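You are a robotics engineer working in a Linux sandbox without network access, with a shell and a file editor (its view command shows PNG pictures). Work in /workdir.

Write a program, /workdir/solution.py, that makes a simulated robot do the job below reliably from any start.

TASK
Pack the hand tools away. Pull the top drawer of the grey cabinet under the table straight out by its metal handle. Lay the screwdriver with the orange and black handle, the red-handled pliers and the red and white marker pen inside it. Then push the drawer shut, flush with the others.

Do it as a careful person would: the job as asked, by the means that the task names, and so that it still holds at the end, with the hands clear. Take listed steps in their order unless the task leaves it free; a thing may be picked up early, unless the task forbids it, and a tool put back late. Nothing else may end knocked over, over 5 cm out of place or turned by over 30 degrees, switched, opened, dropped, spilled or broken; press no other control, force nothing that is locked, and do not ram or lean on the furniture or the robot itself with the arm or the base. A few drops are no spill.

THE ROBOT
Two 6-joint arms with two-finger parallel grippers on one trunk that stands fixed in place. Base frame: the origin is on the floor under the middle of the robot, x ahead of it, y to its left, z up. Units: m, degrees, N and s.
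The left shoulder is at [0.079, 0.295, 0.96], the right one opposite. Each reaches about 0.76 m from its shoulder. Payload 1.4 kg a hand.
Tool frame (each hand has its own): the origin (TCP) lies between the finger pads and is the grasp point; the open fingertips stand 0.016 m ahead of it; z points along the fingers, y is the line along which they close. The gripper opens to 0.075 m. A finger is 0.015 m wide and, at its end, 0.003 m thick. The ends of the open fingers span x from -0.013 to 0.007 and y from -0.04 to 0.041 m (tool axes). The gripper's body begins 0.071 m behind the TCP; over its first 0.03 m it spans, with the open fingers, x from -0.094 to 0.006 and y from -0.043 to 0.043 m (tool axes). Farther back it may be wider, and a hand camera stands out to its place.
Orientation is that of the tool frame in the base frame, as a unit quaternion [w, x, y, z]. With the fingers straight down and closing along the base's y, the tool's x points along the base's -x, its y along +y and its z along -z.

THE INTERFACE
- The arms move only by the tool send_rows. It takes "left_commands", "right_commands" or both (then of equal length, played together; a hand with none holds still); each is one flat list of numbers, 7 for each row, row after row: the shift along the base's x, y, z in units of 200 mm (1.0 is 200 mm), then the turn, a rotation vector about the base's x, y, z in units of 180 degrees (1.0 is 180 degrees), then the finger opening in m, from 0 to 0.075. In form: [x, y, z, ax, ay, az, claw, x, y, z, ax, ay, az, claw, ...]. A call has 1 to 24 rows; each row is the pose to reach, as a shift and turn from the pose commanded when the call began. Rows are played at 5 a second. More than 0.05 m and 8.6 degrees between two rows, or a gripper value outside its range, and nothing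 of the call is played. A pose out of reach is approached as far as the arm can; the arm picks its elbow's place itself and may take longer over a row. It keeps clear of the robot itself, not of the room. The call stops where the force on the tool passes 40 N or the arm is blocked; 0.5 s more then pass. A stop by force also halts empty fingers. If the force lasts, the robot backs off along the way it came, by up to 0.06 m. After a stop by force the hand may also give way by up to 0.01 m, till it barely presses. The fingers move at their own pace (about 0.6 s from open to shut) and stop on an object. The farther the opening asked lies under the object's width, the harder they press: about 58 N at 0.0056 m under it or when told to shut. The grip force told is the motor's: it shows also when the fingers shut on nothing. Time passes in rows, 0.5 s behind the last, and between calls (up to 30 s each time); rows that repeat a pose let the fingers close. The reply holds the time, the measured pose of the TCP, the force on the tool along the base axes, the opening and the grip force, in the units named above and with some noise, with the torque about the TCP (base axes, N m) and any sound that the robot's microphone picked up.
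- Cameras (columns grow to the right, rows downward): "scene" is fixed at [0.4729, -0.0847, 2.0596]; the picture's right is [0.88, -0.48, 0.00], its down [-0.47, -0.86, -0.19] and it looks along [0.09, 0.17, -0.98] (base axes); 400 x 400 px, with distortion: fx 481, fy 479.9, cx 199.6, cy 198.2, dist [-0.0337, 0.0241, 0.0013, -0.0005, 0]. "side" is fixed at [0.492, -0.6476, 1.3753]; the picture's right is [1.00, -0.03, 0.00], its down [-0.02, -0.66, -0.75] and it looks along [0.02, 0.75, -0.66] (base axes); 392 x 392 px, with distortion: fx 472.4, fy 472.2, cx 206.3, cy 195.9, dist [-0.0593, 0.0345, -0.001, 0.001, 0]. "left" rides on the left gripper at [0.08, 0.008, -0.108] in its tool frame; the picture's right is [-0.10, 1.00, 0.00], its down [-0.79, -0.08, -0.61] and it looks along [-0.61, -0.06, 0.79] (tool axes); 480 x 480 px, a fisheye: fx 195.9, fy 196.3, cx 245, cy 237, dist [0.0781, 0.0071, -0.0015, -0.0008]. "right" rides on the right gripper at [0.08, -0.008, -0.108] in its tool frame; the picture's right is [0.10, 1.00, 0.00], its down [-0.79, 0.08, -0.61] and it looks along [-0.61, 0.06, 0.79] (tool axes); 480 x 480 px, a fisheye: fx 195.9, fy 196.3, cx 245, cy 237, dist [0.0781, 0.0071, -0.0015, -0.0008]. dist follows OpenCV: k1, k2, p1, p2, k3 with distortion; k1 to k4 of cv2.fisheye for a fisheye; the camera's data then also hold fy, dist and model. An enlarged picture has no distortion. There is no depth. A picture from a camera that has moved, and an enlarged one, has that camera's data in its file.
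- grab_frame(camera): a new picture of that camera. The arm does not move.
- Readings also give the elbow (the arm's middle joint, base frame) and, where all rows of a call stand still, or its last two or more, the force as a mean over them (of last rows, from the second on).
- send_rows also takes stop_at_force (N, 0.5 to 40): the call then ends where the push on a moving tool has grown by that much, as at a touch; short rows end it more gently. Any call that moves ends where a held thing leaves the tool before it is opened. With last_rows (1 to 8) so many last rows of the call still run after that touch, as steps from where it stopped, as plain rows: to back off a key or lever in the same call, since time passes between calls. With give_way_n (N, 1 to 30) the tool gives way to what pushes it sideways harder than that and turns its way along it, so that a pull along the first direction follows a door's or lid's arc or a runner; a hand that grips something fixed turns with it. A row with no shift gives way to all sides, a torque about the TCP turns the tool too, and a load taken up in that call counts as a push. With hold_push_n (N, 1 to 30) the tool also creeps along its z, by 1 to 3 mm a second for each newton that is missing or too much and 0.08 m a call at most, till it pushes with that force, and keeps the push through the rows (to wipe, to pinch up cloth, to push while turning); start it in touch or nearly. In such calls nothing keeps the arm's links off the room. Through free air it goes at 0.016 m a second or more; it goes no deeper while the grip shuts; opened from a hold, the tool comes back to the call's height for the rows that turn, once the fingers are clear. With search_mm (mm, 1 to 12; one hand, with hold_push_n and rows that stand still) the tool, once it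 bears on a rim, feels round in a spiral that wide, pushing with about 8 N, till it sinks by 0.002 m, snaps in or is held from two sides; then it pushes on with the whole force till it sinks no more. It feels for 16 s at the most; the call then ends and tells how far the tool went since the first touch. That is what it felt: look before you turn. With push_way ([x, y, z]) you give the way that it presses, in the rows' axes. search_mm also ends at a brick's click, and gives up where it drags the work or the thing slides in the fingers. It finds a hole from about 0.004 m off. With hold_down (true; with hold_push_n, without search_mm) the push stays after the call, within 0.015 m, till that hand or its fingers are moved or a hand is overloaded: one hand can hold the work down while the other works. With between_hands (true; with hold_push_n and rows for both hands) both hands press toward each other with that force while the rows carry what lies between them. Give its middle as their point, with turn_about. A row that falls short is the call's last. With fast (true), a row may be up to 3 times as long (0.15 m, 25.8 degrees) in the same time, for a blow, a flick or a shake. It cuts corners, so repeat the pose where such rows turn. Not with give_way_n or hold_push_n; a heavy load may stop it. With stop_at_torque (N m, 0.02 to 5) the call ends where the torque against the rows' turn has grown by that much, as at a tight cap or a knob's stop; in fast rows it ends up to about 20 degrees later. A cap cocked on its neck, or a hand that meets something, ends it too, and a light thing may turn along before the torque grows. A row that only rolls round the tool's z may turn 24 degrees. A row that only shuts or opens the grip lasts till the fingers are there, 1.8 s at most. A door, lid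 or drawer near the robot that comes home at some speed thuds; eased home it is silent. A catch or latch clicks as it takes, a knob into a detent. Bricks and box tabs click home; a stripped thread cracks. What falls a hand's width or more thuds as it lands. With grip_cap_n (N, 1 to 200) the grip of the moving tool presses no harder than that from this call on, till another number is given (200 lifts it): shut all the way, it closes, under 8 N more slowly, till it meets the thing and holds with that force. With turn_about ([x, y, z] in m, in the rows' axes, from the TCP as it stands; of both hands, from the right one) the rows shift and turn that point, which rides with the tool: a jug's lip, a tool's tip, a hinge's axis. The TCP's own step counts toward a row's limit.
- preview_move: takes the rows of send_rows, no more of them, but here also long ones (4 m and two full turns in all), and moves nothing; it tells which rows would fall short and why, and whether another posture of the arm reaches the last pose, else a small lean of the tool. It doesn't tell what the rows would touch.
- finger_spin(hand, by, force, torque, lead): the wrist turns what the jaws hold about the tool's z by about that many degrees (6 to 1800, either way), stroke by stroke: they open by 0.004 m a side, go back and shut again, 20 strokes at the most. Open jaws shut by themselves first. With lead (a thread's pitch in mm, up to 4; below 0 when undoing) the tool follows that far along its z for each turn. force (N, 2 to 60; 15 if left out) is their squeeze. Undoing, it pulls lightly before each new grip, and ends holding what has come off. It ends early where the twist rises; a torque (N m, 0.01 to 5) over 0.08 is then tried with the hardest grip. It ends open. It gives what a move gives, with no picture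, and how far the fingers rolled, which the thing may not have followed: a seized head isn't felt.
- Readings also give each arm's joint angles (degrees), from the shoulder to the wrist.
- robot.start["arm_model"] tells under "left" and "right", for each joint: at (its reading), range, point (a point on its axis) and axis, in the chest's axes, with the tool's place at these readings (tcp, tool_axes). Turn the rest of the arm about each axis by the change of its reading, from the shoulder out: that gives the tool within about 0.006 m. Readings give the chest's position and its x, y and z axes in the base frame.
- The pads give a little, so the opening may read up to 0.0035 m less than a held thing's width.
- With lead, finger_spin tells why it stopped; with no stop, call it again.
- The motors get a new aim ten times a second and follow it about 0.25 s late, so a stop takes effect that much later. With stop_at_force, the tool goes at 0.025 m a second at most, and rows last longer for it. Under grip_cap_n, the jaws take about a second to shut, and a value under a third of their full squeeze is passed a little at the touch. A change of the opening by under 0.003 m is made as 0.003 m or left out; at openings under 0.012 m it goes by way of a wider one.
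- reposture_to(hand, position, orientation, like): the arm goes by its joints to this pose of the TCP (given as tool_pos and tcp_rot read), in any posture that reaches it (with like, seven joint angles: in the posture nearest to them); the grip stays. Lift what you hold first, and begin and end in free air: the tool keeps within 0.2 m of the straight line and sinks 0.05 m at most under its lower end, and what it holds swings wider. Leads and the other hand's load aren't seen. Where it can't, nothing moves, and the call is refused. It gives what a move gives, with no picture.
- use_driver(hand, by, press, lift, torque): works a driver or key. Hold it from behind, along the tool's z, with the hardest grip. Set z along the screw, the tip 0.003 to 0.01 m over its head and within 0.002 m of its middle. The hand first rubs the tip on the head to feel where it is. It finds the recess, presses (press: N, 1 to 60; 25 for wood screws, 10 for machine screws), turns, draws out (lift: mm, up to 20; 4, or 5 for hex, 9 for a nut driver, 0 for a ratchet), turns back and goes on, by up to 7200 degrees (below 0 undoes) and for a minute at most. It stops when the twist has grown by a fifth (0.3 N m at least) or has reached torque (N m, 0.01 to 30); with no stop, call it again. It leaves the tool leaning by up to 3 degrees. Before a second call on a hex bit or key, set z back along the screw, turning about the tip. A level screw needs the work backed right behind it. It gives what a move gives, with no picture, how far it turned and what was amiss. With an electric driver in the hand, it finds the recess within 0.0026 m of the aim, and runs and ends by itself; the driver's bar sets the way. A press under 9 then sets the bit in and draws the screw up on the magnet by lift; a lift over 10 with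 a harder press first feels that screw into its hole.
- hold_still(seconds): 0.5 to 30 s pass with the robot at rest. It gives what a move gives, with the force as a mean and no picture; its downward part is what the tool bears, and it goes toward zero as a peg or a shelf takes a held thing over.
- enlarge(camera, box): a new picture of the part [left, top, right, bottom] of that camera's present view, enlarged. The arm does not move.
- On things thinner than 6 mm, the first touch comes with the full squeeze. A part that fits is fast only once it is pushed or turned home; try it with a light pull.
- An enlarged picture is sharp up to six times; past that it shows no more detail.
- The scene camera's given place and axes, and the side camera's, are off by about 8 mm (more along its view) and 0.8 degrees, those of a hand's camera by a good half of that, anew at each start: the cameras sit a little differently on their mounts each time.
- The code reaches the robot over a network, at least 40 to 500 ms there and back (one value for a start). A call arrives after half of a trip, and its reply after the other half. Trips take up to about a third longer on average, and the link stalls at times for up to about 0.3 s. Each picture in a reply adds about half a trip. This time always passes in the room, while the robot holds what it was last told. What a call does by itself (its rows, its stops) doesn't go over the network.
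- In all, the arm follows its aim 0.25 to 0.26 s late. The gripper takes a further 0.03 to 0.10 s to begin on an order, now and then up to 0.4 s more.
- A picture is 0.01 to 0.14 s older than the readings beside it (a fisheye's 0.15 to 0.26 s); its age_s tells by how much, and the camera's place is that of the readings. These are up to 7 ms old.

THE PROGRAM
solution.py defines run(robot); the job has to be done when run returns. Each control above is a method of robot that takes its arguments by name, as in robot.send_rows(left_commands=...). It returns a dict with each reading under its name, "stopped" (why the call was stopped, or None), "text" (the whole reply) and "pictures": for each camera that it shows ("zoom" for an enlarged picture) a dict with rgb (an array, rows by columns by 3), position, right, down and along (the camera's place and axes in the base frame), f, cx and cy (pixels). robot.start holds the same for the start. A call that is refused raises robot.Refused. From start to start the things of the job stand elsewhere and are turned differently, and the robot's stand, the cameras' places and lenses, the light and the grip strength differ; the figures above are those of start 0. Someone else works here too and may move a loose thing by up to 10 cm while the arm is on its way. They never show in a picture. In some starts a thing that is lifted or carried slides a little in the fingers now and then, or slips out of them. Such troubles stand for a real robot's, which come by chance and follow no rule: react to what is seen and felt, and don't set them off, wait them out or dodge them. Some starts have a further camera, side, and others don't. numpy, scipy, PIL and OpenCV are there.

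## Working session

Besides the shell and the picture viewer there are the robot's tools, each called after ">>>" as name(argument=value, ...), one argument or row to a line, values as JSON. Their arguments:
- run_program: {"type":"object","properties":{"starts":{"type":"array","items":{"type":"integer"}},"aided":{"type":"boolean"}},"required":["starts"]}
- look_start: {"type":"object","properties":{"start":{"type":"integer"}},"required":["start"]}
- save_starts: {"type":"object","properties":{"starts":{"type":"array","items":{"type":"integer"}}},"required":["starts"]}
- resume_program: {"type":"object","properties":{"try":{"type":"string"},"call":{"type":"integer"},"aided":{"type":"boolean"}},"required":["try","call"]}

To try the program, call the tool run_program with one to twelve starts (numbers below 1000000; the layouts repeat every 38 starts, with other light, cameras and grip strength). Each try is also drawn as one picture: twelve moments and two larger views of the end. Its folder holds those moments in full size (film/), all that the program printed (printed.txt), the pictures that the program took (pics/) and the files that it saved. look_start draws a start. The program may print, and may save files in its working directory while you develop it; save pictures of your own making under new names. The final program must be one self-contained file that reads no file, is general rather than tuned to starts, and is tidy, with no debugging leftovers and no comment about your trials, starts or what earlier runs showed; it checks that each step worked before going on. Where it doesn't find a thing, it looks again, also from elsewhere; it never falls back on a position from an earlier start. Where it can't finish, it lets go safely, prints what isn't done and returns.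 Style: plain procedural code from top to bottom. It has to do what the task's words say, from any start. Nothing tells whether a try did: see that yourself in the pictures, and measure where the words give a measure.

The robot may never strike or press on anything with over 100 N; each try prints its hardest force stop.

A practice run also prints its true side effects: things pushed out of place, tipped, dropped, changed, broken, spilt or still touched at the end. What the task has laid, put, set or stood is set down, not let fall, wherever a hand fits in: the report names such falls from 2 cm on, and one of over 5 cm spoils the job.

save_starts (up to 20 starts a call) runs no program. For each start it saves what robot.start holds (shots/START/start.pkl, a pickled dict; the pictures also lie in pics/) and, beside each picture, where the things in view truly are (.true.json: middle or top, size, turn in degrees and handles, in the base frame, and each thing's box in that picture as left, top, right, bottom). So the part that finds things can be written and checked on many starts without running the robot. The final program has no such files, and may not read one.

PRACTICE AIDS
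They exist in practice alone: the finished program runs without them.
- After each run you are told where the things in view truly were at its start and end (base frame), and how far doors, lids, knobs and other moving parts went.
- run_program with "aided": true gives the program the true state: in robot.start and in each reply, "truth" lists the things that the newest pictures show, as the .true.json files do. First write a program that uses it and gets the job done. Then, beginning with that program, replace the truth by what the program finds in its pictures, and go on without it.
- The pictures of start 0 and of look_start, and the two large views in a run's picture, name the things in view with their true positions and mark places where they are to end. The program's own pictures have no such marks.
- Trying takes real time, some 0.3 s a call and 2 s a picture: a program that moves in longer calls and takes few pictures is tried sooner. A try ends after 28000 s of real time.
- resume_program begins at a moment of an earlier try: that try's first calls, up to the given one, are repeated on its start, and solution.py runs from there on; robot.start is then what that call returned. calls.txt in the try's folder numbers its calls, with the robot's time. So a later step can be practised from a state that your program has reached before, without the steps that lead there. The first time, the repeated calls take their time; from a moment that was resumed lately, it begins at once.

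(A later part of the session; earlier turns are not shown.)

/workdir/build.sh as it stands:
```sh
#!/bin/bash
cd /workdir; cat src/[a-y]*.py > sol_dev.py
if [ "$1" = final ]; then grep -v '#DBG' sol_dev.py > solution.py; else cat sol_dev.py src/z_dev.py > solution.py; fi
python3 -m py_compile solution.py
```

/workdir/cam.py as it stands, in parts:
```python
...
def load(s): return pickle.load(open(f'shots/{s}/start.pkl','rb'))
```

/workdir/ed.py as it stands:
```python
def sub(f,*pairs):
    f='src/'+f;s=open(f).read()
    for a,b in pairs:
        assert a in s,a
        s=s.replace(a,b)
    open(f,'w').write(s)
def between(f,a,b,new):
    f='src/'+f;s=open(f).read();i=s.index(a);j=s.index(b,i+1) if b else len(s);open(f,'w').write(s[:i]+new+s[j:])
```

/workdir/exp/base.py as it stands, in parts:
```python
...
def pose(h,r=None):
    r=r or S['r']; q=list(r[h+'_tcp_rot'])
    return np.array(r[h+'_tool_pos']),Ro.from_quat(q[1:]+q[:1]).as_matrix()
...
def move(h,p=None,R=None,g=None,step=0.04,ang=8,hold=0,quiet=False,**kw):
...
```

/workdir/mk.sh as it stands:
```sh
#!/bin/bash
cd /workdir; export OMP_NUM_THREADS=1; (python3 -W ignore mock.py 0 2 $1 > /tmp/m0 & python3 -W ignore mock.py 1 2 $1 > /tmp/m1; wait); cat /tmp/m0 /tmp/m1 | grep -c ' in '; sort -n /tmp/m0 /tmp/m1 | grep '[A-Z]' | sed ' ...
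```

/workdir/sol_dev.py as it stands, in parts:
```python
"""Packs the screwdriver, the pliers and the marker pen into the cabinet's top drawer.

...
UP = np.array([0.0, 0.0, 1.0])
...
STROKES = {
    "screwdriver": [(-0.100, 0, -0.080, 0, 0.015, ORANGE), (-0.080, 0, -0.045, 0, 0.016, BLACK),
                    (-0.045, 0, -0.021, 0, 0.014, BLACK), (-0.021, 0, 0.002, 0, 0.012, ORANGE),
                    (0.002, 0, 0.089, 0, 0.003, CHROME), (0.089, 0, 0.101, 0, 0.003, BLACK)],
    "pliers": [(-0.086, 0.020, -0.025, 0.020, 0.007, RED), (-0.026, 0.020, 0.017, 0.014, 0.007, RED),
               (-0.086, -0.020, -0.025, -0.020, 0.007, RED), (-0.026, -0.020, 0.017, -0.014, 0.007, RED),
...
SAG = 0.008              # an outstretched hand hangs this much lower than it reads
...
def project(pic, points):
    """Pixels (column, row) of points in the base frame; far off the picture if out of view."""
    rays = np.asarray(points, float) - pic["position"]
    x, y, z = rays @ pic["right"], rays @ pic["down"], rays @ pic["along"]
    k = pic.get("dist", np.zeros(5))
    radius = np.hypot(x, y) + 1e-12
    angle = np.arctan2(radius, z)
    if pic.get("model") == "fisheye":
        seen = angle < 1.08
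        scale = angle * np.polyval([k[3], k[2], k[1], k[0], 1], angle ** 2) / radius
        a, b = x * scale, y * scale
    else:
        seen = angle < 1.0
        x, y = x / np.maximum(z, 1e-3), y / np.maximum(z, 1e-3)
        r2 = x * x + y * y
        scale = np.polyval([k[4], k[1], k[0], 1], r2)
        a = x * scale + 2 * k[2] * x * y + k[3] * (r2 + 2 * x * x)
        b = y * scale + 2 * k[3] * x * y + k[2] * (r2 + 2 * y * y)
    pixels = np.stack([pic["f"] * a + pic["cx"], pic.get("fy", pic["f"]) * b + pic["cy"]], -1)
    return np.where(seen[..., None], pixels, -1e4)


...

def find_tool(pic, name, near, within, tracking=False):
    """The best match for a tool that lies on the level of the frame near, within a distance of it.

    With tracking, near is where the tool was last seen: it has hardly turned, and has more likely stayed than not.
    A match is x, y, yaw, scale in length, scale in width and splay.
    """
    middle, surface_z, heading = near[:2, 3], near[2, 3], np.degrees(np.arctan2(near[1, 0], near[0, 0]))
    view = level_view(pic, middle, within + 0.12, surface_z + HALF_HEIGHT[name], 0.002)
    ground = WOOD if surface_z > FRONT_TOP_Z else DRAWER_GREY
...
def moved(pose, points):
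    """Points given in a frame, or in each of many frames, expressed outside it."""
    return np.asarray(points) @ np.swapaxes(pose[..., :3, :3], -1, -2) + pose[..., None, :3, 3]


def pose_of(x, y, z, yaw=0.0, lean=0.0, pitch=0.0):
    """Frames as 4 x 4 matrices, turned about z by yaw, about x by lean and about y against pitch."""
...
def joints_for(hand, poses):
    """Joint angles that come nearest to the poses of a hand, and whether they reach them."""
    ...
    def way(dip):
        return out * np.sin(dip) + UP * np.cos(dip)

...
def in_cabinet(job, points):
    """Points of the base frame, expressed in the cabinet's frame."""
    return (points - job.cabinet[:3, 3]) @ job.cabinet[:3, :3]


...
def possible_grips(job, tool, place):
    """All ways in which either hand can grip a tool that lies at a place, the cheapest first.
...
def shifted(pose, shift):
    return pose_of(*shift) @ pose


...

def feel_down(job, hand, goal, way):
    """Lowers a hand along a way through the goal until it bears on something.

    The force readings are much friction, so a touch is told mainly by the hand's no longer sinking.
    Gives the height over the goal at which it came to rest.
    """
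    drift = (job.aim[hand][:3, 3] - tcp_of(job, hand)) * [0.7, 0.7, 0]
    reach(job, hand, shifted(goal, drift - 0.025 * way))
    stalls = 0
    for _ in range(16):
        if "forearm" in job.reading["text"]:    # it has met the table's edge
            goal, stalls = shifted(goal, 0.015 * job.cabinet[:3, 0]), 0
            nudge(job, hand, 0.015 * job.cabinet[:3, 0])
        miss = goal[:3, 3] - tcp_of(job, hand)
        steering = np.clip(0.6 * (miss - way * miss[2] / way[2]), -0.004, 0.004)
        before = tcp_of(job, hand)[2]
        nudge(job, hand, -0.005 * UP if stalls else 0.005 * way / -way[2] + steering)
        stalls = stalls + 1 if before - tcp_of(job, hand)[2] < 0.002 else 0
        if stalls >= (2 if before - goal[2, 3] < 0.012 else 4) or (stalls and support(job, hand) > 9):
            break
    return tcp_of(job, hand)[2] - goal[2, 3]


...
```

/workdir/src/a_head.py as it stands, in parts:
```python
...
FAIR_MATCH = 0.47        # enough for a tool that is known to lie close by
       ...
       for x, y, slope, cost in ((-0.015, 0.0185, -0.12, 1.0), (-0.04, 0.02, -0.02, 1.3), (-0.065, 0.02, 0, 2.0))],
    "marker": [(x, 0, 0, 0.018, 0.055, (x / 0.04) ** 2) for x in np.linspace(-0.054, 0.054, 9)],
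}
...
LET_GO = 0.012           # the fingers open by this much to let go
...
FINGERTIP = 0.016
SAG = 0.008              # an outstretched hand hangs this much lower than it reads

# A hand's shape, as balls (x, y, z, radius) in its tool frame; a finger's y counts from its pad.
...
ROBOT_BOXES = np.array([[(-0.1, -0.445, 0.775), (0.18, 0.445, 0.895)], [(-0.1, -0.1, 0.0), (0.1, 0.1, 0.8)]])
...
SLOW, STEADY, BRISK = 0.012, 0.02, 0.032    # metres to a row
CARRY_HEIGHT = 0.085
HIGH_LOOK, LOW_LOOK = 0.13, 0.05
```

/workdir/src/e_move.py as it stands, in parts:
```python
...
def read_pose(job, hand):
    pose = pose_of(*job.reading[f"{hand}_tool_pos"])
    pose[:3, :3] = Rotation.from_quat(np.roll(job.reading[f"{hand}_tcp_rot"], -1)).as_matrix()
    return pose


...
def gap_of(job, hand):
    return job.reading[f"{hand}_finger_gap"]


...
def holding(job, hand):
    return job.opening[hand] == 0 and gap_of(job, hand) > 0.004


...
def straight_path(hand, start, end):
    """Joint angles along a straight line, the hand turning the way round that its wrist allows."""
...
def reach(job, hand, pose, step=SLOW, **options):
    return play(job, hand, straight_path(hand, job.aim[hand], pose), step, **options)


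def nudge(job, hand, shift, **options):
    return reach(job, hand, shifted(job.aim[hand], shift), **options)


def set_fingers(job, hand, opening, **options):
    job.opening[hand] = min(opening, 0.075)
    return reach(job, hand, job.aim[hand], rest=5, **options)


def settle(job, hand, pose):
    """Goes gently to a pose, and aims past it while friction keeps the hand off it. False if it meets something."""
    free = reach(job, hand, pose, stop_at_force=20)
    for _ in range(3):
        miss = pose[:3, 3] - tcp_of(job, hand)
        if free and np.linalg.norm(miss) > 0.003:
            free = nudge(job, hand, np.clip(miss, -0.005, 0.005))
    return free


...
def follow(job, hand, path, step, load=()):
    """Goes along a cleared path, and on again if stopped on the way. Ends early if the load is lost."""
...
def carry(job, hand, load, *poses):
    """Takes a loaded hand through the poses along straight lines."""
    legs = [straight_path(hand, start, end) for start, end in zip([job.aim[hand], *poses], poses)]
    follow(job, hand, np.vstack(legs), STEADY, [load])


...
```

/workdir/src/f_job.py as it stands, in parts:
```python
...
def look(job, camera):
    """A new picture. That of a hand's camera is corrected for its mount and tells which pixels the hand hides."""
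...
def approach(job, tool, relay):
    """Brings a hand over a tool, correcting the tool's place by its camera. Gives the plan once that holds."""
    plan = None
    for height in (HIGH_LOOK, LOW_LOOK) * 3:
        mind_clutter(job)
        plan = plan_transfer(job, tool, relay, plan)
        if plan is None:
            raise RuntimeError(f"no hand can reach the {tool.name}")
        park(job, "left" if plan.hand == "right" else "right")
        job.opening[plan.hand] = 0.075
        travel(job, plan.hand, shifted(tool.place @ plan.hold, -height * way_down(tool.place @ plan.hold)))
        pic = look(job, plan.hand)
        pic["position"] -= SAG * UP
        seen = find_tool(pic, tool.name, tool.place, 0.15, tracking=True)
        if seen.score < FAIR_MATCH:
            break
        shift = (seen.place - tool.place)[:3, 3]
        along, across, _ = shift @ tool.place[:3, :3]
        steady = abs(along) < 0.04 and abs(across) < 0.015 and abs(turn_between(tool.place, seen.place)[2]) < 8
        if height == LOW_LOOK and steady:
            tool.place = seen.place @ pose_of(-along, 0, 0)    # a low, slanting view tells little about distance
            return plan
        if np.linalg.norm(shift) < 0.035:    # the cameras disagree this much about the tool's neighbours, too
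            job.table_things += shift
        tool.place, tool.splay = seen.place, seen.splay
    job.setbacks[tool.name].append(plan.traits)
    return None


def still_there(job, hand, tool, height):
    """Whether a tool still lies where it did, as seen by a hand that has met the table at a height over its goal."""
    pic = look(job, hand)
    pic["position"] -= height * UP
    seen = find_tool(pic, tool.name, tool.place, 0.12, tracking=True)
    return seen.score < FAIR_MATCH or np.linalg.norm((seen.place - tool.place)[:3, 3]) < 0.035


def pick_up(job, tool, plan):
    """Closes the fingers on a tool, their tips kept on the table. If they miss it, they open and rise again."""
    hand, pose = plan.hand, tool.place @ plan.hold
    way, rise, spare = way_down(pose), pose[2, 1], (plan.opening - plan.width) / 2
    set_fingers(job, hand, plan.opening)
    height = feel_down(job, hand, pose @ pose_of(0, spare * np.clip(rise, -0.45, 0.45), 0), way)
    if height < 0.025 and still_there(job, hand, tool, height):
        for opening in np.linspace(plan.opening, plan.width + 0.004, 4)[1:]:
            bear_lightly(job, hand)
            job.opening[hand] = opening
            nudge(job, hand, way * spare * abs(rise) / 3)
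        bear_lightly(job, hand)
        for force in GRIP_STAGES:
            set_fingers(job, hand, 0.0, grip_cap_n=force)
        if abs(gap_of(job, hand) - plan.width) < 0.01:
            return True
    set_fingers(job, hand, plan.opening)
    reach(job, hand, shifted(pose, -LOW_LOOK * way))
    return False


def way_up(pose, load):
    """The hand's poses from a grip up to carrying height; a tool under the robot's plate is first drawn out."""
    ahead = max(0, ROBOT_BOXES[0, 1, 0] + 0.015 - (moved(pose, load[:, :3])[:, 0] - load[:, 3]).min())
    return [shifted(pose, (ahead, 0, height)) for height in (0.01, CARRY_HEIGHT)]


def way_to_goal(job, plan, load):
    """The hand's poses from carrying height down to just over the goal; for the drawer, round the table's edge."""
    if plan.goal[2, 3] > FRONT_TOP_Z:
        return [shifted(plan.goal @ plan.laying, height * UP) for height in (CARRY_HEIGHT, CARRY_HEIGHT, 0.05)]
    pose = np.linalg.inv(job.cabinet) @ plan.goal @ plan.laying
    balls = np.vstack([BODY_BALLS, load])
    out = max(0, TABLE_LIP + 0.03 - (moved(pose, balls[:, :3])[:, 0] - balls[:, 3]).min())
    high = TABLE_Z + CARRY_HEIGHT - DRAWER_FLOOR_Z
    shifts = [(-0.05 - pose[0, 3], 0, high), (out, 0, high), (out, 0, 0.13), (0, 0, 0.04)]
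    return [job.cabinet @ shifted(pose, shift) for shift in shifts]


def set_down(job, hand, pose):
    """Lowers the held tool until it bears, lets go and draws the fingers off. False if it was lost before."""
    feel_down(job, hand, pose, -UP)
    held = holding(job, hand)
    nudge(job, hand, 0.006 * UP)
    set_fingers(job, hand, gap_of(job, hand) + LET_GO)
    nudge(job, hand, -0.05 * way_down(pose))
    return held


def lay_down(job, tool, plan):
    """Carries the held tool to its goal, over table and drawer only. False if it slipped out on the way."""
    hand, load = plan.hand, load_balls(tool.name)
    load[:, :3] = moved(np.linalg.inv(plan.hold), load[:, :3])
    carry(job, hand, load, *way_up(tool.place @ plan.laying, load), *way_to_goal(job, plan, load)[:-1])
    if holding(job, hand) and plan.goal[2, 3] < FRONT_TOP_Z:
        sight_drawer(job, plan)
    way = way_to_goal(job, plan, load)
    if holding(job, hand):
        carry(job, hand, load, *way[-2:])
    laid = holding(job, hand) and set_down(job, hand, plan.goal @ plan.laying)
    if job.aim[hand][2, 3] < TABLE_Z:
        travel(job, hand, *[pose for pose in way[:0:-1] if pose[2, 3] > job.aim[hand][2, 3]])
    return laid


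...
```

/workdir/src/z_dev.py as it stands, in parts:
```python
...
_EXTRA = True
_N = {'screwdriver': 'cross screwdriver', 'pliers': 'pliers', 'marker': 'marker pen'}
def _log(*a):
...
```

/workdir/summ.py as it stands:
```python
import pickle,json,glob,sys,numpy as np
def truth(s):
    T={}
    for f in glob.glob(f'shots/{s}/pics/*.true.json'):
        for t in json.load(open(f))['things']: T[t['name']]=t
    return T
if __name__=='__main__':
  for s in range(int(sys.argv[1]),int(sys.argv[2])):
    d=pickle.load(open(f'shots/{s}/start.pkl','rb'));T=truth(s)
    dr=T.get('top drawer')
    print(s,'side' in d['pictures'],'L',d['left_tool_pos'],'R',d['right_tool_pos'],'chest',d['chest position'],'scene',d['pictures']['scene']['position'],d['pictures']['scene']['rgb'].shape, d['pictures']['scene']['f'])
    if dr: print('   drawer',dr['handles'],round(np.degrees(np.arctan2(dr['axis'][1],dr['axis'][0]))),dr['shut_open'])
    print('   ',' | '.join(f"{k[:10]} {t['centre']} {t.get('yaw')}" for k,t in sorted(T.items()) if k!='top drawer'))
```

View /workdir/v/a.png

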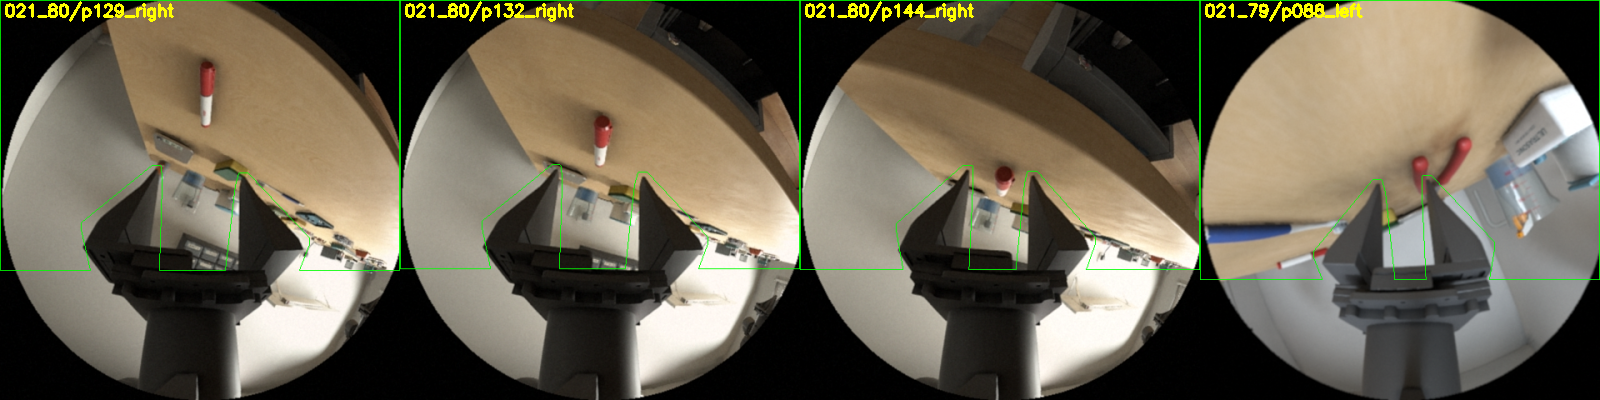

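```bash
cd /workdir; cat > t36.py <<'E'
import glob,re,pickle,sys
from sol_dev import *
N={'scr':'cross screwdriver','pli':'pliers','mar':'marker pen'}
rows=[]
for f in sorted(glob.glob('runs/01[367]_*/log.txt')+glob.glob('runs/02*/log.txt')):
    L=[l for l in open(f).read().splitlines() if not l.startswith('  ')];S=[]
    for i,l in enumerate(L):
        if ' find_tool ' in l and 'ERR' in l: S.append(l)
        if ' feel_down ' in l and len(S)>=3 and not l.startswith('!!') and [x for x in L[:i] if not x.startswith(('#','!'))][-1]==S[-1]:
            V=[]
            for s in S[-2:]:
                n=int(s.split()[0]);d=pickle.load(open(glob.glob(f[:-7]+f'p{n:03d}_*')[0],'rb'));t=d['truth'][N[s.split()[2]]]
                c=moved(np.linalg.inv(pose_of(*t['centre'],t['yaw'])),[d['pic']['position']-SAG*UP])[0]
                V.append((float(s.split('ERR<')[1].split(',')[0]),-c[0]/c[2],t['centre']))
            if np.linalg.norm(np.subtract(V[0][2],V[1][2]))<.002: rows.append((V[0][0],V[1][0],V[0][1],V[1][1],float(l.split()[2]),'spm'.index(S[-1].split()[2][0])))
R=np.array(rows);eH,eL,kH,kL,fd,nm=R.T;print(len(R))
for lo,hi in ((0,.15),(.15,.35),(.35,.7),(.7,5)):
    m=(abs(kL-kH)>=lo)&(abs(kL-kH)<hi);s=np.sign(kL-kH)[m];o=f'dk {lo}-{hi} n{m.sum()} '
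    for nme,e in [('H',eH),('L',eL)]+[(f'T{q}',eH-kH*np.clip((eL-eH)*(kL-kH)/((kL-kH)**2+q),-.015,.015)) for q in (.1,.25,.6)]+[('fd',eH-kH*(fd-SAG)),('fdL',eL-kL*(fd-SAG)),('sag0',eH+kH*SAG),('sag0L',eL+kL*SAG)]:
        o+=f'| {nme} {(e[m]*s).mean()*1e3:.0f}±{(e[m]*s).std()*1e3:.0f} '
    print(o)
print('fd',fd.mean(),fd.std(),np.corrcoef(fd[abs(kL-kH)>.3],((eL-eH)/(kL-kH))[abs(kL-kH)>.3])[0,1],((eL-eH)/(kL-kH))[abs(kL-kH)>.3].mean(),((eL-eH)/(kL-kH))[abs(kL-kH)>.3].std())
E
python3 t36.py; cat > t37.py <<'E'
from sol_dev import *
from summ import truth
H=truth(4)['top drawer']['handles'][0]
job=SimpleNamespace(cabinet=pose_of(H[0],H[1],0,-135),pulled=.29,setbacks={k:[] for k in STROKES},clutter=cKDTree(np.zeros((1,3))))
t=SimpleNamespace(name='marker',splay=0,place=pose_of(.715,.035,.76,-121))
for nearer in (0,.015,.03):
    seen=set()
    for g in possible_grips(job,t,shifted(t.place,-nearer*t.place[:3,3]*[1,1,0])):
        k=tuple(g.traits[:3])
        if k not in seen: seen.add(k);print(nearer,g.traits,round(g.cost,1),joints_for(g.hand,t.place@g.hold)[0].round())
E
python3 t37.py
```

```text
137
dk 0-0.15 n18 | H 2±5 | L -0±5 | T0.1 2±6 | T0.25 2±5 | T0.6 2±5 | fd 4±5 | fdL 2±4 | sag0 4±5 | sag0L 3±4 
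dk 0.15-0.35 n44 | H -2±8 | L -5±7 | T0.1 0±9 | T0.25 -1±8 | T0.6 -1±8 | fd 1±7 | fdL -1±5 | sag0 2±8 | sag0L 2±7 
dk 0.35-0.7 n55 | H -3±9 | L -7±8 | T0.1 1±10 | T0.25 -0±10 | T0.6 -1±9 | fd -0±7 | fdL -3±5 | sag0 2±9 | sag0L 2±9 
dk 0.7-5 n20 | H -5±10 | L -13±12 | T0.1 1±7 | T0.25 -0±8 | T0.6 -1±8 | fd -1±6 | fdL -4±7 | sag0 2±9 | sag0L 2±11 
fd 0.0030437956204379564 0.004023414341765992 0.009621194396890066 -0.008395371859499061 0.006051004377162366
0 [ -1 180   8 -20  45] 5.6 [ 24.  79.  35.  19.  12. -38.]
0.015 [ -1 180   8 -15  45] 4.8 [ 23.  79.  33.  23.  16. -36.]
0.015 [ -1 180   7 -20  45] 4.8 [ 25.  80.  33.  20.  12. -38.]
0.03 [ -1 180   7 -15  45] 4.0 [ 24.  79.  33.  23.  15. -35.]
0.03 [ -1 180   8 -10  45] 4.2 [ 22.  79.  33.  26.  19. -34.]
```

```bash
cd /workdir; python3 - <<'E'
from ed import *
sub('a_head.py',('SAG = 0.008              # an outstretched hand hangs this much lower than it reads\n',''),
('(x / 0.04) ** 2) for','(x / 0.04) ** 2 + (x / 0.044) ** 6) for'),('CARRY_HEIGHT = 0.085','CARRY_HEIGHT = 0.078'))
sub('f_job.py',('''        pic = look(job, plan.hand)
        pic["position"] -= SAG * UP
        seen = find_tool(pic, tool.name,''','''        seen = find_tool(look(job, plan.hand), tool.name,'''),
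('''            return True
    set_fingers(job, hand, plan.opening)
''','''            return True
    release(job, hand, plan.opening)
'''),
('''    nudge(job, hand, 0.006 * UP)
    set_fingers(job, hand, gap_of(job, hand) + LET_GO)
''','''    release(job, hand, gap_of(job, hand) + LET_GO)
'''),
('''    carry(job, hand, load, *way_up(tool.place @ plan.laying, load), *way_to_goal(job, plan, load)[:-1])
''','''    carry(job, hand, load, *way_up(job, tool.place @ plan.laying, load))
    carry(job, hand, load, *way_to_goal(job, plan, load)[:-1])
'''),
('''    if holding(job, hand):
        carry(job, hand, load, *way[-2:])
''','''    carry(job, hand, load, *way[-2:])
'''))
between('f_job.py','def way_up(','def way_to_goal(','''def way_up(job, pose, load):
    """The hand's poses from a grip up to carrying height; a tool under the robot's plate is first drawn out."""
    ahead = max(0, ROBOT_BOXES[0, 1, 0] + 0.015 - (moved(pose, load[:, :3])[:, 0] - load[:, 3]).min())
    sag = -0.1 * in_cabinet(job, pose[:3, 3])[0]    # an arm that reaches far hangs lower than it reads
    return [shifted(pose, (ahead, 0, height)) for height in (0.01, CARRY_HEIGHT + sag)]


''')
sub('e_move.py',('''def settle(job''','''def release(job, hand, opening):
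    """Opens a hand where it rests. It first stops pressing, since it would skid as its fingers move."""
    reach(job, hand, read_pose(job, hand))
    set_fingers(job, hand, opening)


def settle(job'''),
('''    """Takes a loaded hand through the poses along straight lines."""
    legs = [straight_path(hand, start, end) for start, end in zip([job.aim[hand], *poses], poses)]
    follow(job, hand, np.vstack(legs), STEADY, [load])
''','''    """Takes a hand through the poses along straight lines, as long as it holds its load."""
    if holding(job, hand):
        legs = [straight_path(hand, start, end) for start, end in zip([job.aim[hand], *poses], poses)]
        follow(job, hand, np.vstack(legs), STEADY, [load])
'''))
E
./build.sh; ./mk.sh | grep -v '^[0-9]* in [l0-9r> ]*JUMP 1[0-9]'; ./lg.sh 021 76 | grep -B3 -A3 'still_there False'; grep -h -B1 still_there runs/021_*/log.txt | grep find_tool | sed 's/.*find_tool //;s/sp[0-9.]* //;s/ERR//;s/0\././g' | tr '\n' ' '
```

```text
38
5 in SELF 0.0 b27 ld/lay_down/carry/follow 
17 in l1> SELF -0.001 b19 pick_up/nudge/reach 
22 in SELF 0.001 b19 ld/lay_down/travel/follow 
31 in SELF 0.0 b9 pick_up/feel_down/nudge/reach 
scr .80 l <-.001,-.003,-.015,-3> pli .84 l <-.007,.012,-.008,-1> mar .73 l <.010,.002,-.009,-2> scr .75 l <-.014,-.002,-.015,-1> scr .69 l <.002,-.004,-.015,-1> pli .80 l <-.006,.006,-.008,-1> mar .78 l <.013,-.007,-.009,-1> scr .74 l <-.001,-.005,-.015,-4> pli .77 l <-.007,.011,-.008,-2> mar .79 l <-.001,.002,-.009,-4> scr .70 l <-.009,-.002,-.015,-3> pli .70 l <.004,.017,-.008,-15> mar .57 l <-.028,-.003,-.009,-1> mar .80 l <-.007,-.001,-.009,-2> scr .73 l <-.011,-.003,-.015,-7> pli .39 l <.024,.007,-.008,-4> mar .72 l <.011,-.002,-.009,-4> scr .77 l <-.012,.002,-.015,-2> pli .66 l <-.012,.013,-.008,0> pli .79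 l <-.003,.009,-.008,-1> mar .72 l <-.004,-.004,-.009,-1> scr .71 l <-.012,-.009,-.015,-7> pli .80 l <-.007,.014,-.008,-9> mar .58 r <.045,.005,-.009,2> mar .59 r <.045,.003,-.010,3> mar .63 r <.039,.001,-.010,2> mar .64 r <.035,-.001,-.010,1> scr .83 l <-.000,-.004,-.015,-3> pli .87 l <-.008,.013,-.008,-2> mar .76 l <.009,.003,-.009,-2> 
```

```bash
cd /workdir; python3 - <<'E'
from ed import *
sub('f_job.py',('''    return seen.score < FAIR_MATCH or np.linalg.norm((seen.place - tool.place)[:3, 3]) < 0.035
''','''    sight = tool.place[:3, 3] - pic["position"]
    stray = np.cross((seen.place - tool.place)[:3, 3], sight / np.linalg.norm(sight))
    return seen.score < FAIR_MATCH or np.linalg.norm(stray) < 0.024
'''))
E
./build.sh
```

```text
(no output)
```

>>> run_program(
  starts=[79,80,42,41,82,83,84,85],
  aided=true,
)

```text
start 79: the program ran to its end; ended at 1207 s after 613 calls; force stops 3, the hardest at 40 N; side effects: none; picture: runs/022_start79/film.png
truly, at the start (base frame, m): top drawer middle [0.621, 0.168, 0.537], slid to 0.0 (shut 0.0, open 0.315); cross screwdriver middle [0.395, 0.364, 0.775], turned -35.0 degrees; pliers middle [0.754, 0.474, 0.768], turned -49.0 degrees; marker pen middle [0.607, 0.147, 0.769], turned -14.0 degrees; parts brush middle [0.594, 0.439, 0.768], turned -37.0 degrees; sponge middle [0.735, 0.326, 0.776]; scorched armature middle [0.436, 0.623, 0.768], turned -53.0 degrees; rear wheelset middle [0.489, 0.625, 0.769], turned -70.0 degrees; parts tray middle [0.456, 0.64, 0.767], turned -45.0 degrees; split tyre middle [0.417, 0.651, 0.767], turned -45.0 degrees
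truly, at the end (base frame, m): top drawer middle [0.62, 0.168, 0.537], slid to 0.0003 (shut 0.0, open 0.315); cross screwdriver middle [0.633, 0.248, 0.531], turned 50.0 degrees; pliers middle [0.757, 0.478, 0.768], turned -59.0 degrees; marker pen middle [0.693, 0.224, 0.525], turned 32.0 degrees; parts box latch middle [0.244, 0.81, 0.782], turned to 13.0 degrees (shut 0.0, open 110.0); motor armature middle [0.29, 0.793, 0.774], turned -107.0 degrees; motor armature middle [0.296, 0.784, 0.765], turned -150.0 degrees; parts box lid middle [0.27, 0.834, 0.786], turned to 6.8 degrees (shut 0.0, open 172.0); brush holder middle [0.312, 0.801, 0.769], turned -45.0 degrees; slot car chassis middle [0.283, 0.828, 0.771], turned -45.0 degrees; parts box middle [0.27, 0.832, 0.77], turned -45.0 degrees; slot car chassis middle [0.291, 0.835, 0.771], turned -45.0 degrees; split tyre middle [0.417, 0.651, 0.767], turned -45.0 degrees; body clip middle [0.319, 0.815, 0.769], turned -45.0 degrees; scorched armature middle [0.436, 0.623, 0.768], turned -53.0 degrees; chipped motor magnet middle [0.437, 0.685, 0.768], turned -45.0 degrees
truly, parts that move: top drawer slides from 0 (shut) to 315 (open) mm: 0 at the start, 0 to 291.5 on the way, 0.3 at the end; parts box latch turns from 0 (shut) to 110 (open) degrees: 13 at the start, 13 to 13 on the way, 13 at the end; second drawer slides from 0 (shut) to 315 (open) mm: 0 at the start, 0 to 0 on the way, 0 at the end; third drawer slides from 0 (shut) to 315 (open) mm: 0 at the start, 0 to 0 on the way, 0 at the end; fourth drawer slides from 0 (shut) to 315 (open) mm: 0 at the start, 0 to 0 on the way, 0 at the end; armature tester button slides from 0 (shut) to 3 (open) mm: -0 at the start, -0 to -0 on the way, -0 at the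 end; gauss meter button slides from 0 (shut) to 3 (open) mm: -0 at the start, -0 to -0 on the way, -0 at the end; parts box lid turns from 0 (shut) to 172 (open) degrees: 6.8 at the start, 6.8 to 6.8 on the way, 6.8 at the end
Trouble: the pliers could not be picked up.
Trouble: the pliers could not be picked up.
Not done: packing the pliers.

start 80: the program ran to its end; ended at 452 s after 235 calls; force stops 0; side effects: none; picture: runs/022_start80/film.png
truly, at the start (base frame, m): top drawer middle [0.656, 0.133, 0.537], slid to 0.0 (shut 0.0, open 0.315); cross screwdriver middle [0.323, 0.298, 0.775], turned 106.0 degrees; pliers middle [0.702, 0.476, 0.768], turned 123.0 degrees; marker pen middle [0.715, 0.035, 0.769], turned -121.0 degrees
truly, at the end (base frame, m): top drawer middle [0.655, 0.132, 0.537], slid to 0.0007 (shut 0.0, open 0.315); cross screwdriver middle [0.672, 0.221, 0.531], turned 59.0 degrees; pliers middle [0.758, 0.133, 0.523], turned 51.0 degrees; marker pen middle [0.72, 0.213, 0.525], turned -122.0 degrees; parts box latch middle [0.279, 0.774, 0.782], turned to 13.0 degrees (shut 0.0, open 110.0); parts box lid middle [0.306, 0.798, 0.786], turned to 6.8 degrees (shut 0.0, open 172.0); parts box middle [0.306, 0.797, 0.77], turned -45.0 degrees; slot car chassis middle [0.319, 0.793, 0.771], turned -45.0 degrees; parts tray middle [0.491, 0.605, 0.767], turned -45.0 degrees; motor armature middle [0.5, 0.625, 0.768], turned -25.0 degrees; speed controller middle [0.113, 0.99, 0.779], turned -45.0 degrees; rear wheelset middle [0.525, 0.589, 0.769], turned -70.0 degrees
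truly, parts that move: top drawer slides from 0 (shut) to 315 (open) mm: 0 at the start, 0 to 289.9 on the way, 0.7 at the end; parts box latch turns from 0 (shut) to 110 (open) degrees: 13 at the start, 13 to 13 on the way, 13 at the end; parts box lid turns from 0 (shut) to 172 (open) degrees: 6.8 at the start, 6.8 to 6.8 on the way, 6.8 at the end; second drawer slides from 0 (shut) to 315 (open) mm: 0 at the start, 0 to 0 on the way, 0 at the end; third drawer slides from 0 (shut) to 315 (open) mm: 0 at the start, 0 to 0 on the way, 0 at the end; fourth drawer slides from 0 (shut) to 315 (open) mm: 0 at the start, 0 to 0 on the way, 0 at the end; gauss meter button slides from 0 (shut) to 3 (open) mm: -0 at the start, -0 to -0 on the way, -0 at the end; armature tester button slides from 0 (shut) to 3 (open) mm: -0 at the start, -0 to -0 on the way, -0 at the end
The three tools are in the drawer, and it is shut.

start 42: the program ran to its end; ended at 452 s after 234 calls; force stops 0; side effects: none; picture: runs/022_start42/film.png
truly, at the start (base frame, m): top drawer middle [0.656, 0.133, 0.537], slid to 0.0 (shut 0.0, open 0.315); cross screwdriver middle [0.323, 0.298, 0.775], turned 106.0 degrees; pliers middle [0.702, 0.476, 0.768], turned 123.0 degrees; marker pen middle [0.715, 0.035, 0.769], turned -121.0 degrees; parts brush middle [0.629, 0.403, 0.768], turned -37.0 degrees
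truly, at the end (base frame, m): top drawer middle [0.656, 0.133, 0.537], slid to 0.0004 (shut 0.0, open 0.315); cross screwdriver middle [0.673, 0.219, 0.531], turned 58.0 degrees; pliers middle [0.772, 0.149, 0.523], turned 52.0 degrees; marker pen middle [0.717, 0.213, 0.525], turned -120.0 degrees; parts box latch middle [0.279, 0.774, 0.782], turned to 13.0 degrees (shut 0.0, open 110.0); motor end bell middle [0.273, 0.812, 0.773], turned -42.0 degrees; parts box lid middle [0.306, 0.798, 0.786], turned to 6.8 degrees (shut 0.0, open 172.0); parts box middle [0.305, 0.797, 0.77], turned -45.0 degrees; slot car chassis middle [0.319, 0.793, 0.771], turned -45.0 degrees; brush holder middle [0.348, 0.766, 0.769], turned -45.0 degrees; slot car chassis middle [0.327, 0.799, 0.771], turned -45.0 degrees; slot car chassis middle [0.333, 0.806, 0.771], turned -45.0 degrees; parts tray middle [0.491, 0.605, 0.767], turned -45.0 degrees; rear wheelset middle [0.525, 0.59, 0.769], turned -70.0 degrees
truly, parts that move: top drawer slides from 0 (shut) to 315 (open) mm: 0 at the start, 0 to 292.7 on the way, 0.4 at the end; parts box latch turns from 0 (shut) to 110 (open) degrees: 13 at the start, 13 to 13 on the way, 13 at the end; parts box lid turns from 0 (shut) to 172 (open) degrees: 6.8 at the start, 6.8 to 6.8 on the way, 6.8 at the end; second drawer slides from 0 (shut) to 315 (open) mm: 0 at the start, 0 to 0 on the way, 0 at the end; third drawer slides from 0 (shut) to 315 (open) mm: 0 at the start, 0 to 0 on the way, 0 at the end; fourth drawer slides from 0 (shut) to 315 (open) mm: 0 at the start, 0 to 0 on the way, 0 at the end; gauss meter button slides from 0 (shut) to 3 (open) mm: -0 at the start, -0 to -0 on the way, -0 at the end; armature tester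 button slides from 0 (shut) to 3 (open) mm: -0 at the start, -0 to -0 on the way, -0 at the end
The three tools are in the drawer, and it is shut.

start 41: the program ran to its end; ended at 934 s after 484 calls; force stops 2, the hardest at 40 N; side effects: none; picture: runs/022_start41/film.png
truly, at the start (base frame, m): top drawer middle [0.621, 0.168, 0.537], slid to 0.0 (shut 0.0, open 0.315); cross screwdriver middle [0.395, 0.364, 0.775], turned -35.0 degrees; pliers middle [0.754, 0.474, 0.768], turned -49.0 degrees; marker pen middle [0.607, 0.147, 0.769], turned -14.0 degrees; parts brush middle [0.594, 0.439, 0.768], turned -37.0 degrees; sponge middle [0.735, 0.326, 0.776]; cleaning rag middle [0.646, 0.192, 0.623], its own corners [[0.487, 0.183, 0.623], [0.648, 0.036, 0.624], [0.797, 0.198, 0.623], [0.636, 0.345, 0.624]], 100% lying open; scorched armature middle [0.436, 0.623, 0.768], turned -53.0 degrees
truly, at the end (base frame, m): top drawer middle [0.62, 0.168, 0.537], slid to 0.0001 (shut 0.0, open 0.315); cross screwdriver middle [0.647, 0.231, 0.531], turned 46.0 degrees; pliers middle [0.76, 0.478, 0.768], turned -60.0 degrees; marker pen middle [0.673, 0.213, 0.525], turned 51.0 degrees; parts box latch middle [0.244, 0.81, 0.782], turned to 13.0 degrees (shut 0.0, open 110.0); parts box lid middle [0.27, 0.834, 0.786], turned to 6.8 degrees (shut 0.0, open 172.0); slot car chassis middle [0.283, 0.828, 0.771], turned -45.0 degrees; parts box middle [0.27, 0.832, 0.77], turned -45.0 degrees; parts tray middle [0.456, 0.64, 0.767], turned -45.0 degrees; motor armature middle [0.465, 0.661, 0.768], turned -25.0 degrees; rear wheelset middle [0.489, 0.625, 0.769], turned -70.0 degrees
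truly, parts that move: top drawer slides from 0 (shut) to 315 (open) mm: 0 at the start, 0 to 300.4 on the way, 0.1 at the end; parts box latch turns from 0 (shut) to 110 (open) degrees: 13 at the start, 13 to 13 on the way, 13 at the end; parts box lid turns from 0 (shut) to 172 (open) degrees: 6.8 at the start, 6.8 to 6.8 on the way, 6.8 at the end; second drawer slides from 0 (shut) to 315 (open) mm: 0 at the start, 0 to 0 on the way, 0 at the end; third drawer slides from 0 (shut) to 315 (open) mm: 0 at the start, 0 to 0 on the way, 0 at the end; fourth drawer slides from 0 (shut) to 315 (open) mm: 0 at the start, 0 to 0 on the way, 0 at the end; armature tester button slides from 0 (shut) to 3 (open) mm: -0 at the start, -0 to -0 on the way, -0 at the end; gauss meter button slides from 0 (shut) to 3 (open) mm: -0 at the start, -0 to -0 on the way, -0 at the end
Trouble: no hand can reach the pliers.
Trouble: the pliers could not be picked up.
Not done: packing the pliers.

start 82: the program ran to its end; ended at 537 s after 267 calls; force stops 0; side effects: none; picture: runs/022_start82/film.png
truly, at the start (base frame, m): top drawer middle [0.656, 0.062, 0.537], slid to 0.0 (shut 0.0, open 0.315); cross screwdriver middle [0.402, 0.327, 0.775], turned 30.0 degrees; pliers middle [0.707, 0.38, 0.768], turned 110.0 degrees; marker pen middle [0.602, 0.014, 0.769], turned -139.0 degrees; parts brush middle [0.629, 0.332, 0.768], turned -37.0 degrees
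truly, at the end (base frame, m): top drawer middle [0.656, 0.062, 0.537], slid to 0.0002 (shut 0.0, open 0.315); cross screwdriver middle [0.688, 0.146, 0.531], turned 78.0 degrees; pliers middle [0.755, 0.066, 0.523], turned 45.0 degrees; marker pen middle [0.733, 0.107, 0.54], turned -150.0 degrees; parts box lid middle [0.306, 0.727, 0.786], turned to 6.8 degrees (shut 0.0, open 172.0); parts box middle [0.306, 0.726, 0.77], turned -45.0 degrees; slot car chassis middle [0.319, 0.722, 0.771], turned -45.0 degrees; speed controller middle [0.113, 0.919, 0.779], turned -45.0 degrees; split tyre middle [0.453, 0.544, 0.767], turned -45.0 degrees; controller lead middle [0.186, 0.936, 0.765]; scorched armature middle [0.472, 0.517, 0.768], turned -53.0 degrees; parts tray middle [0.491, 0.534, 0.767], turned -45.0 degrees
truly, parts that move: top drawer slides from 0 (shut) to 315 (open) mm: 0 at the start, 0 to 302 on the way, 0.2 at the end; parts box lid turns from 0 (shut) to 172 (open) degrees: 6.8 at the start, 6.8 to 6.8 on the way, 6.8 at the end; second drawer slides from 0 (shut) to 315 (open) mm: 0 at the start, 0 to 0 on the way, 0 at the end; third drawer slides from 0 (shut) to 315 (open) mm: 0 at the start, 0 to 0 on the way, 0 at the end; fourth drawer slides from 0 (shut) to 315 (open) mm: 0 at the start, 0 to 0 on the way, 0 at the end; armature tester button slides from 0 (shut) to 3 (open) mm: -0 at the start, -0 to -0 on the way, -0 at the end; gauss meter button slides from 0 (shut) to 3 (open) mm: -0 at the start, -0 to -0 on the way, -0 at the end; parts box latch turns from 0 (shut) to 110 (open) degrees: 13 at the start, 13 to 13 on the way, 13 at the end
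The three tools are in the drawer, and it is shut.

start 83: the program ran to its end; ended at 367 s after 196 calls; force stops 0; side effects: none; picture: runs/022_start83/film.png
truly, at the start (base frame, m): top drawer middle [0.55, 0.168, 0.537], slid to 0.0 (shut 0.0, open 0.315); cross screwdriver middle [0.408, 0.282, 0.775], turned 160.0 degrees; pliers middle [0.57, 0.508, 0.768], turned -65.0 degrees; marker pen middle [0.513, 0.118, 0.769], turned -143.0 degrees; parts brush middle [0.523, 0.439, 0.768], turned -37.0 degrees; sponge middle [0.665, 0.326, 0.776]; scorched armature middle [0.366, 0.623, 0.768], turned -53.0 degrees; rear wheelset middle [0.419, 0.625, 0.769], turned -70.0 degrees; parts tray middle [0.385, 0.64, 0.767], turned -45.0 degrees; split tyre middle [0.346, 0.651, 0.767], turned -45.0 degrees
truly, at the end (base frame, m): top drawer middle [0.55, 0.168, 0.537], slid to -0.0 (shut 0.0, open 0.315); cross screwdriver middle [0.583, 0.265, 0.531], turned 37.0 degrees; pliers middle [0.616, 0.183, 0.524], turned -140.0 degrees; marker pen middle [0.61, 0.237, 0.523], turned -139.0 degrees; parts box lid middle [0.199, 0.834, 0.786], turned to 6.8 degrees (shut 0.0, open 172.0); parts tray middle [0.385, 0.64, 0.767], turned -45.0 degrees; rear wheelset middle [0.419, 0.625, 0.769], turned -70.0 degrees
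truly, parts that move: top drawer slides from 0 (shut) to 315 (open) mm: 0 at the start, 0 to 298.6 on the way, -0 at the end; parts box lid turns from 0 (shut) to 172 (open) degrees: 6.8 at the start, 6.8 to 6.8 on the way, 6.8 at the end; gauss meter button slides from 0 (shut) to 3 (open) mm: -0 at the start, -0 to -0 on the way, -0 at the end; second drawer slides from 0 (shut) to 315 (open) mm: 0 at the start, 0 to 0 on the way, 0 at the end; third drawer slides from 0 (shut) to 315 (open) mm: 0 at the start, 0 to 0 on the way, 0 at the end; fourth drawer slides from 0 (shut) to 315 (open) mm: 0 at the start, 0 to 0 on the way, 0 at the end; bench scale tare button slides from 0 (shut) to 2 (open) mm: -0 at the start, -0 to -0 on the way, -0 at the end; armature tester button slides from 0 (shut) to 3 (open) mm: -0 at the start, -0 to -0 on the way, -0 at the end
The three tools are in the drawer, and it is shut.

start 84: the program ran to its end; ended at 355 s after 184 calls; force stops 0; side effects: none; picture: runs/022_start84/film.png
truly, at the start (base frame, m): top drawer middle [0.621, 0.098, 0.537], slid to 0.0 (shut 0.0, open 0.315); cross screwdriver middle [0.432, 0.207, 0.775], turned 144.0 degrees; pliers middle [0.636, 0.451, 0.768], turned 127.0 degrees; marker pen middle [0.63, 0.002, 0.769], turned 65.0 degrees; parts brush middle [0.594, 0.368, 0.768], turned -37.0 degrees
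truly, at the end (base frame, m): top drawer middle [0.621, 0.098, 0.537], slid to -0.0 (shut 0.0, open 0.315); cross screwdriver middle [0.655, 0.188, 0.531], turned 51.0 degrees; pliers middle [0.695, 0.104, 0.523], turned 47.0 degrees; marker pen middle [0.693, 0.165, 0.525], turned 46.0 degrees; parts box latch middle [0.244, 0.739, 0.782], turned to 13.0 degrees (shut 0.0, open 110.0); parts box lid middle [0.27, 0.763, 0.786], turned to 6.8 degrees (shut 0.0, open 172.0); parts box middle [0.27, 0.761, 0.77], turned -45.0 degrees; slot car chassis middle [0.283, 0.757, 0.771], turned -45.0 degrees; brush holder middle [0.312, 0.731, 0.769], turned -45.0 degrees; slot car chassis middle [0.291, 0.764, 0.771], turned -45.0 degrees; body clip middle [0.319, 0.745, 0.769], turned -45.0 degrees; slot car chassis middle [0.298, 0.771, 0.771], turned -45.0 degrees; parts tray middle [0.456, 0.569, 0.767], turned -45.0 degrees; rear wheelset middle [0.49, 0.554, 0.769], turned -70.0 degrees; speed controller middle [0.077, 0.955, 0.779], turned -45.0 degrees; controller lead middle [0.15, 0.971, 0.765]
truly, parts that move: top drawer slides from 0 (shut) to 315 (open) mm: 0 at the start, 0 to 294.2 on the way, -0 at the end; parts box lid turns from 0 (shut) to 172 (open) degrees: 6.8 at the start, 6.8 to 6.8 on the way, 6.8 at the end; parts box latch turns from 0 (shut) to 110 (open) degrees: 13 at the start, 13 to 13 on the way, 13 at the end; second drawer slides from 0 (shut) to 315 (open) mm: 0 at the start, 0 to 0 on the way, 0 at the end; third drawer slides from 0 (shut) to 315 (open) mm: 0 at the start, 0 to 0 on the way, 0 at the end; bench scale tare button slides from 0 (shut) to 2 (open) mm: -0 at the start, -0 to -0 on the way, -0 at the end; armature tester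 button slides from 0 (shut) to 3 (open) mm: -0 at the start, -0 to -0 on the way, -0 at the end; fourth drawer slides from 0 (shut) to 315 (open) mm: 0 at the start, 0 to 0 on the way, 0 at the end
The three tools are in the drawer, and it is shut.

start 85: the program ran to its end; ended at 395 s after 220 calls; force stops 1, the hardest at 40 N; side effects: none; picture: runs/022_start85/film.png
truly, at the start (base frame, m): top drawer middle [0.585, 0.062, 0.537], slid to 0.0 (shut 0.0, open 0.315); cross screwdriver middle [0.355, 0.181, 0.775], turned -177.0 degrees; pliers middle [0.735, 0.375, 0.768], turned 123.0 degrees; marker pen middle [0.528, 0.042, 0.769], turned -94.0 degrees; split tyre middle [0.382, 0.544, 0.767], turned -45.0 degrees; scorched armature middle [0.401, 0.517, 0.768], turned -53.0 degrees; parts tray middle [0.421, 0.534, 0.767], turned -45.0 degrees; chipped motor magnet middle [0.402, 0.578, 0.768], turned -45.0 degrees; motor armature middle [0.43, 0.555, 0.768], turned -25.0 degrees; rear wheelset middle [0.454, 0.519, 0.769], turned -70.0 degrees; motor armature middle [0.261, 0.678, 0.765], turned -150.0 degrees; motor armature middle [0.255, 0.687, 0.774], turned -107.0 degrees; brush holder middle [0.277, 0.695, 0.769], turned -45.0 degrees; parts box latch middle [0.209, 0.704, 0.782], turned to 13.0 degrees (shut 0.0, open 110.0); body clip middle [0.284, 0.709, 0.769], turned -45.0 degrees; parts box lid middle [0.235, 0.727, 0.786], turned to 6.8 degrees (shut 0.0, open 172.0)
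truly, at the end (base frame, m): top drawer middle [0.585, 0.062, 0.537], slid to -0.0 (shut 0.0, open 0.315); cross screwdriver middle [0.612, 0.116, 0.528], turned 28.0 degrees; pliers middle [0.622, 0.056, 0.524], turned 59.0 degrees; marker pen middle [0.671, 0.078, 0.525], turned -119.0 degrees; parts box latch middle [0.209, 0.704, 0.782], turned to 13.0 degrees (shut 0.0, open 110.0); parts box lid middle [0.235, 0.727, 0.786], turned to 6.8 degrees (shut 0.0, open 172.0); motor end bell middle [0.202, 0.741, 0.773], turned -42.0 degrees; parts box middle [0.235, 0.726, 0.77], turned -45.0 degrees; slot car chassis middle [0.248, 0.722, 0.771], turned -45.0 degrees; brush holder middle [0.277, 0.695, 0.769], turned -45.0 degrees; slot car chassis middle [0.256, 0.728, 0.771], turned -45.0 degrees; slot car chassis middle [0.263, 0.735, 0.771], turned -45.0 degrees; body clip middle [0.284, 0.709, 0.769], turned -45.0 degrees; speed controller middle [0.042, 0.919, 0.779], turned -45.0 degrees; parts tray middle [0.421, 0.534, 0.767], turned -45.0 degrees; rear wheelset middle [0.454, 0.519, 0.769], turned -70.0 degrees
truly, parts that move: top drawer slides from 0 (shut) to 315 (open) mm: 0 at the start, 0 to 290.9 on the way, -0 at the end; parts box latch turns from 0 (shut) to 110 (open) degrees: 13 at the start, 13 to 13 on the way, 13 at the end; parts box lid turns from 0 (shut) to 172 (open) degrees: 6.8 at the start, 6.8 to 6.8 on the way, 6.8 at the end; second drawer slides from 0 (shut) to 315 (open) mm: 0 at the start, 0 to 0 on the way, 0 at the end; third drawer slides from 0 (shut) to 315 (open) mm: 0 at the start, 0 to 0 on the way, 0 at the end; armature tester button slides from 0 (shut) to 3 (open) mm: -0 at the start, -0 to -0 on the way,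 -0 at the end; bench scale tare button slides from 0 (shut) to 2 (open) mm: -0 at the start, -0 to -0 on the way, -0 at the end; fourth drawer slides from 0 (shut) to 315 (open) mm: 0 at the start, 0 to 0 on the way, 0 at the end
The three tools are in the drawer, and it is shut.
```

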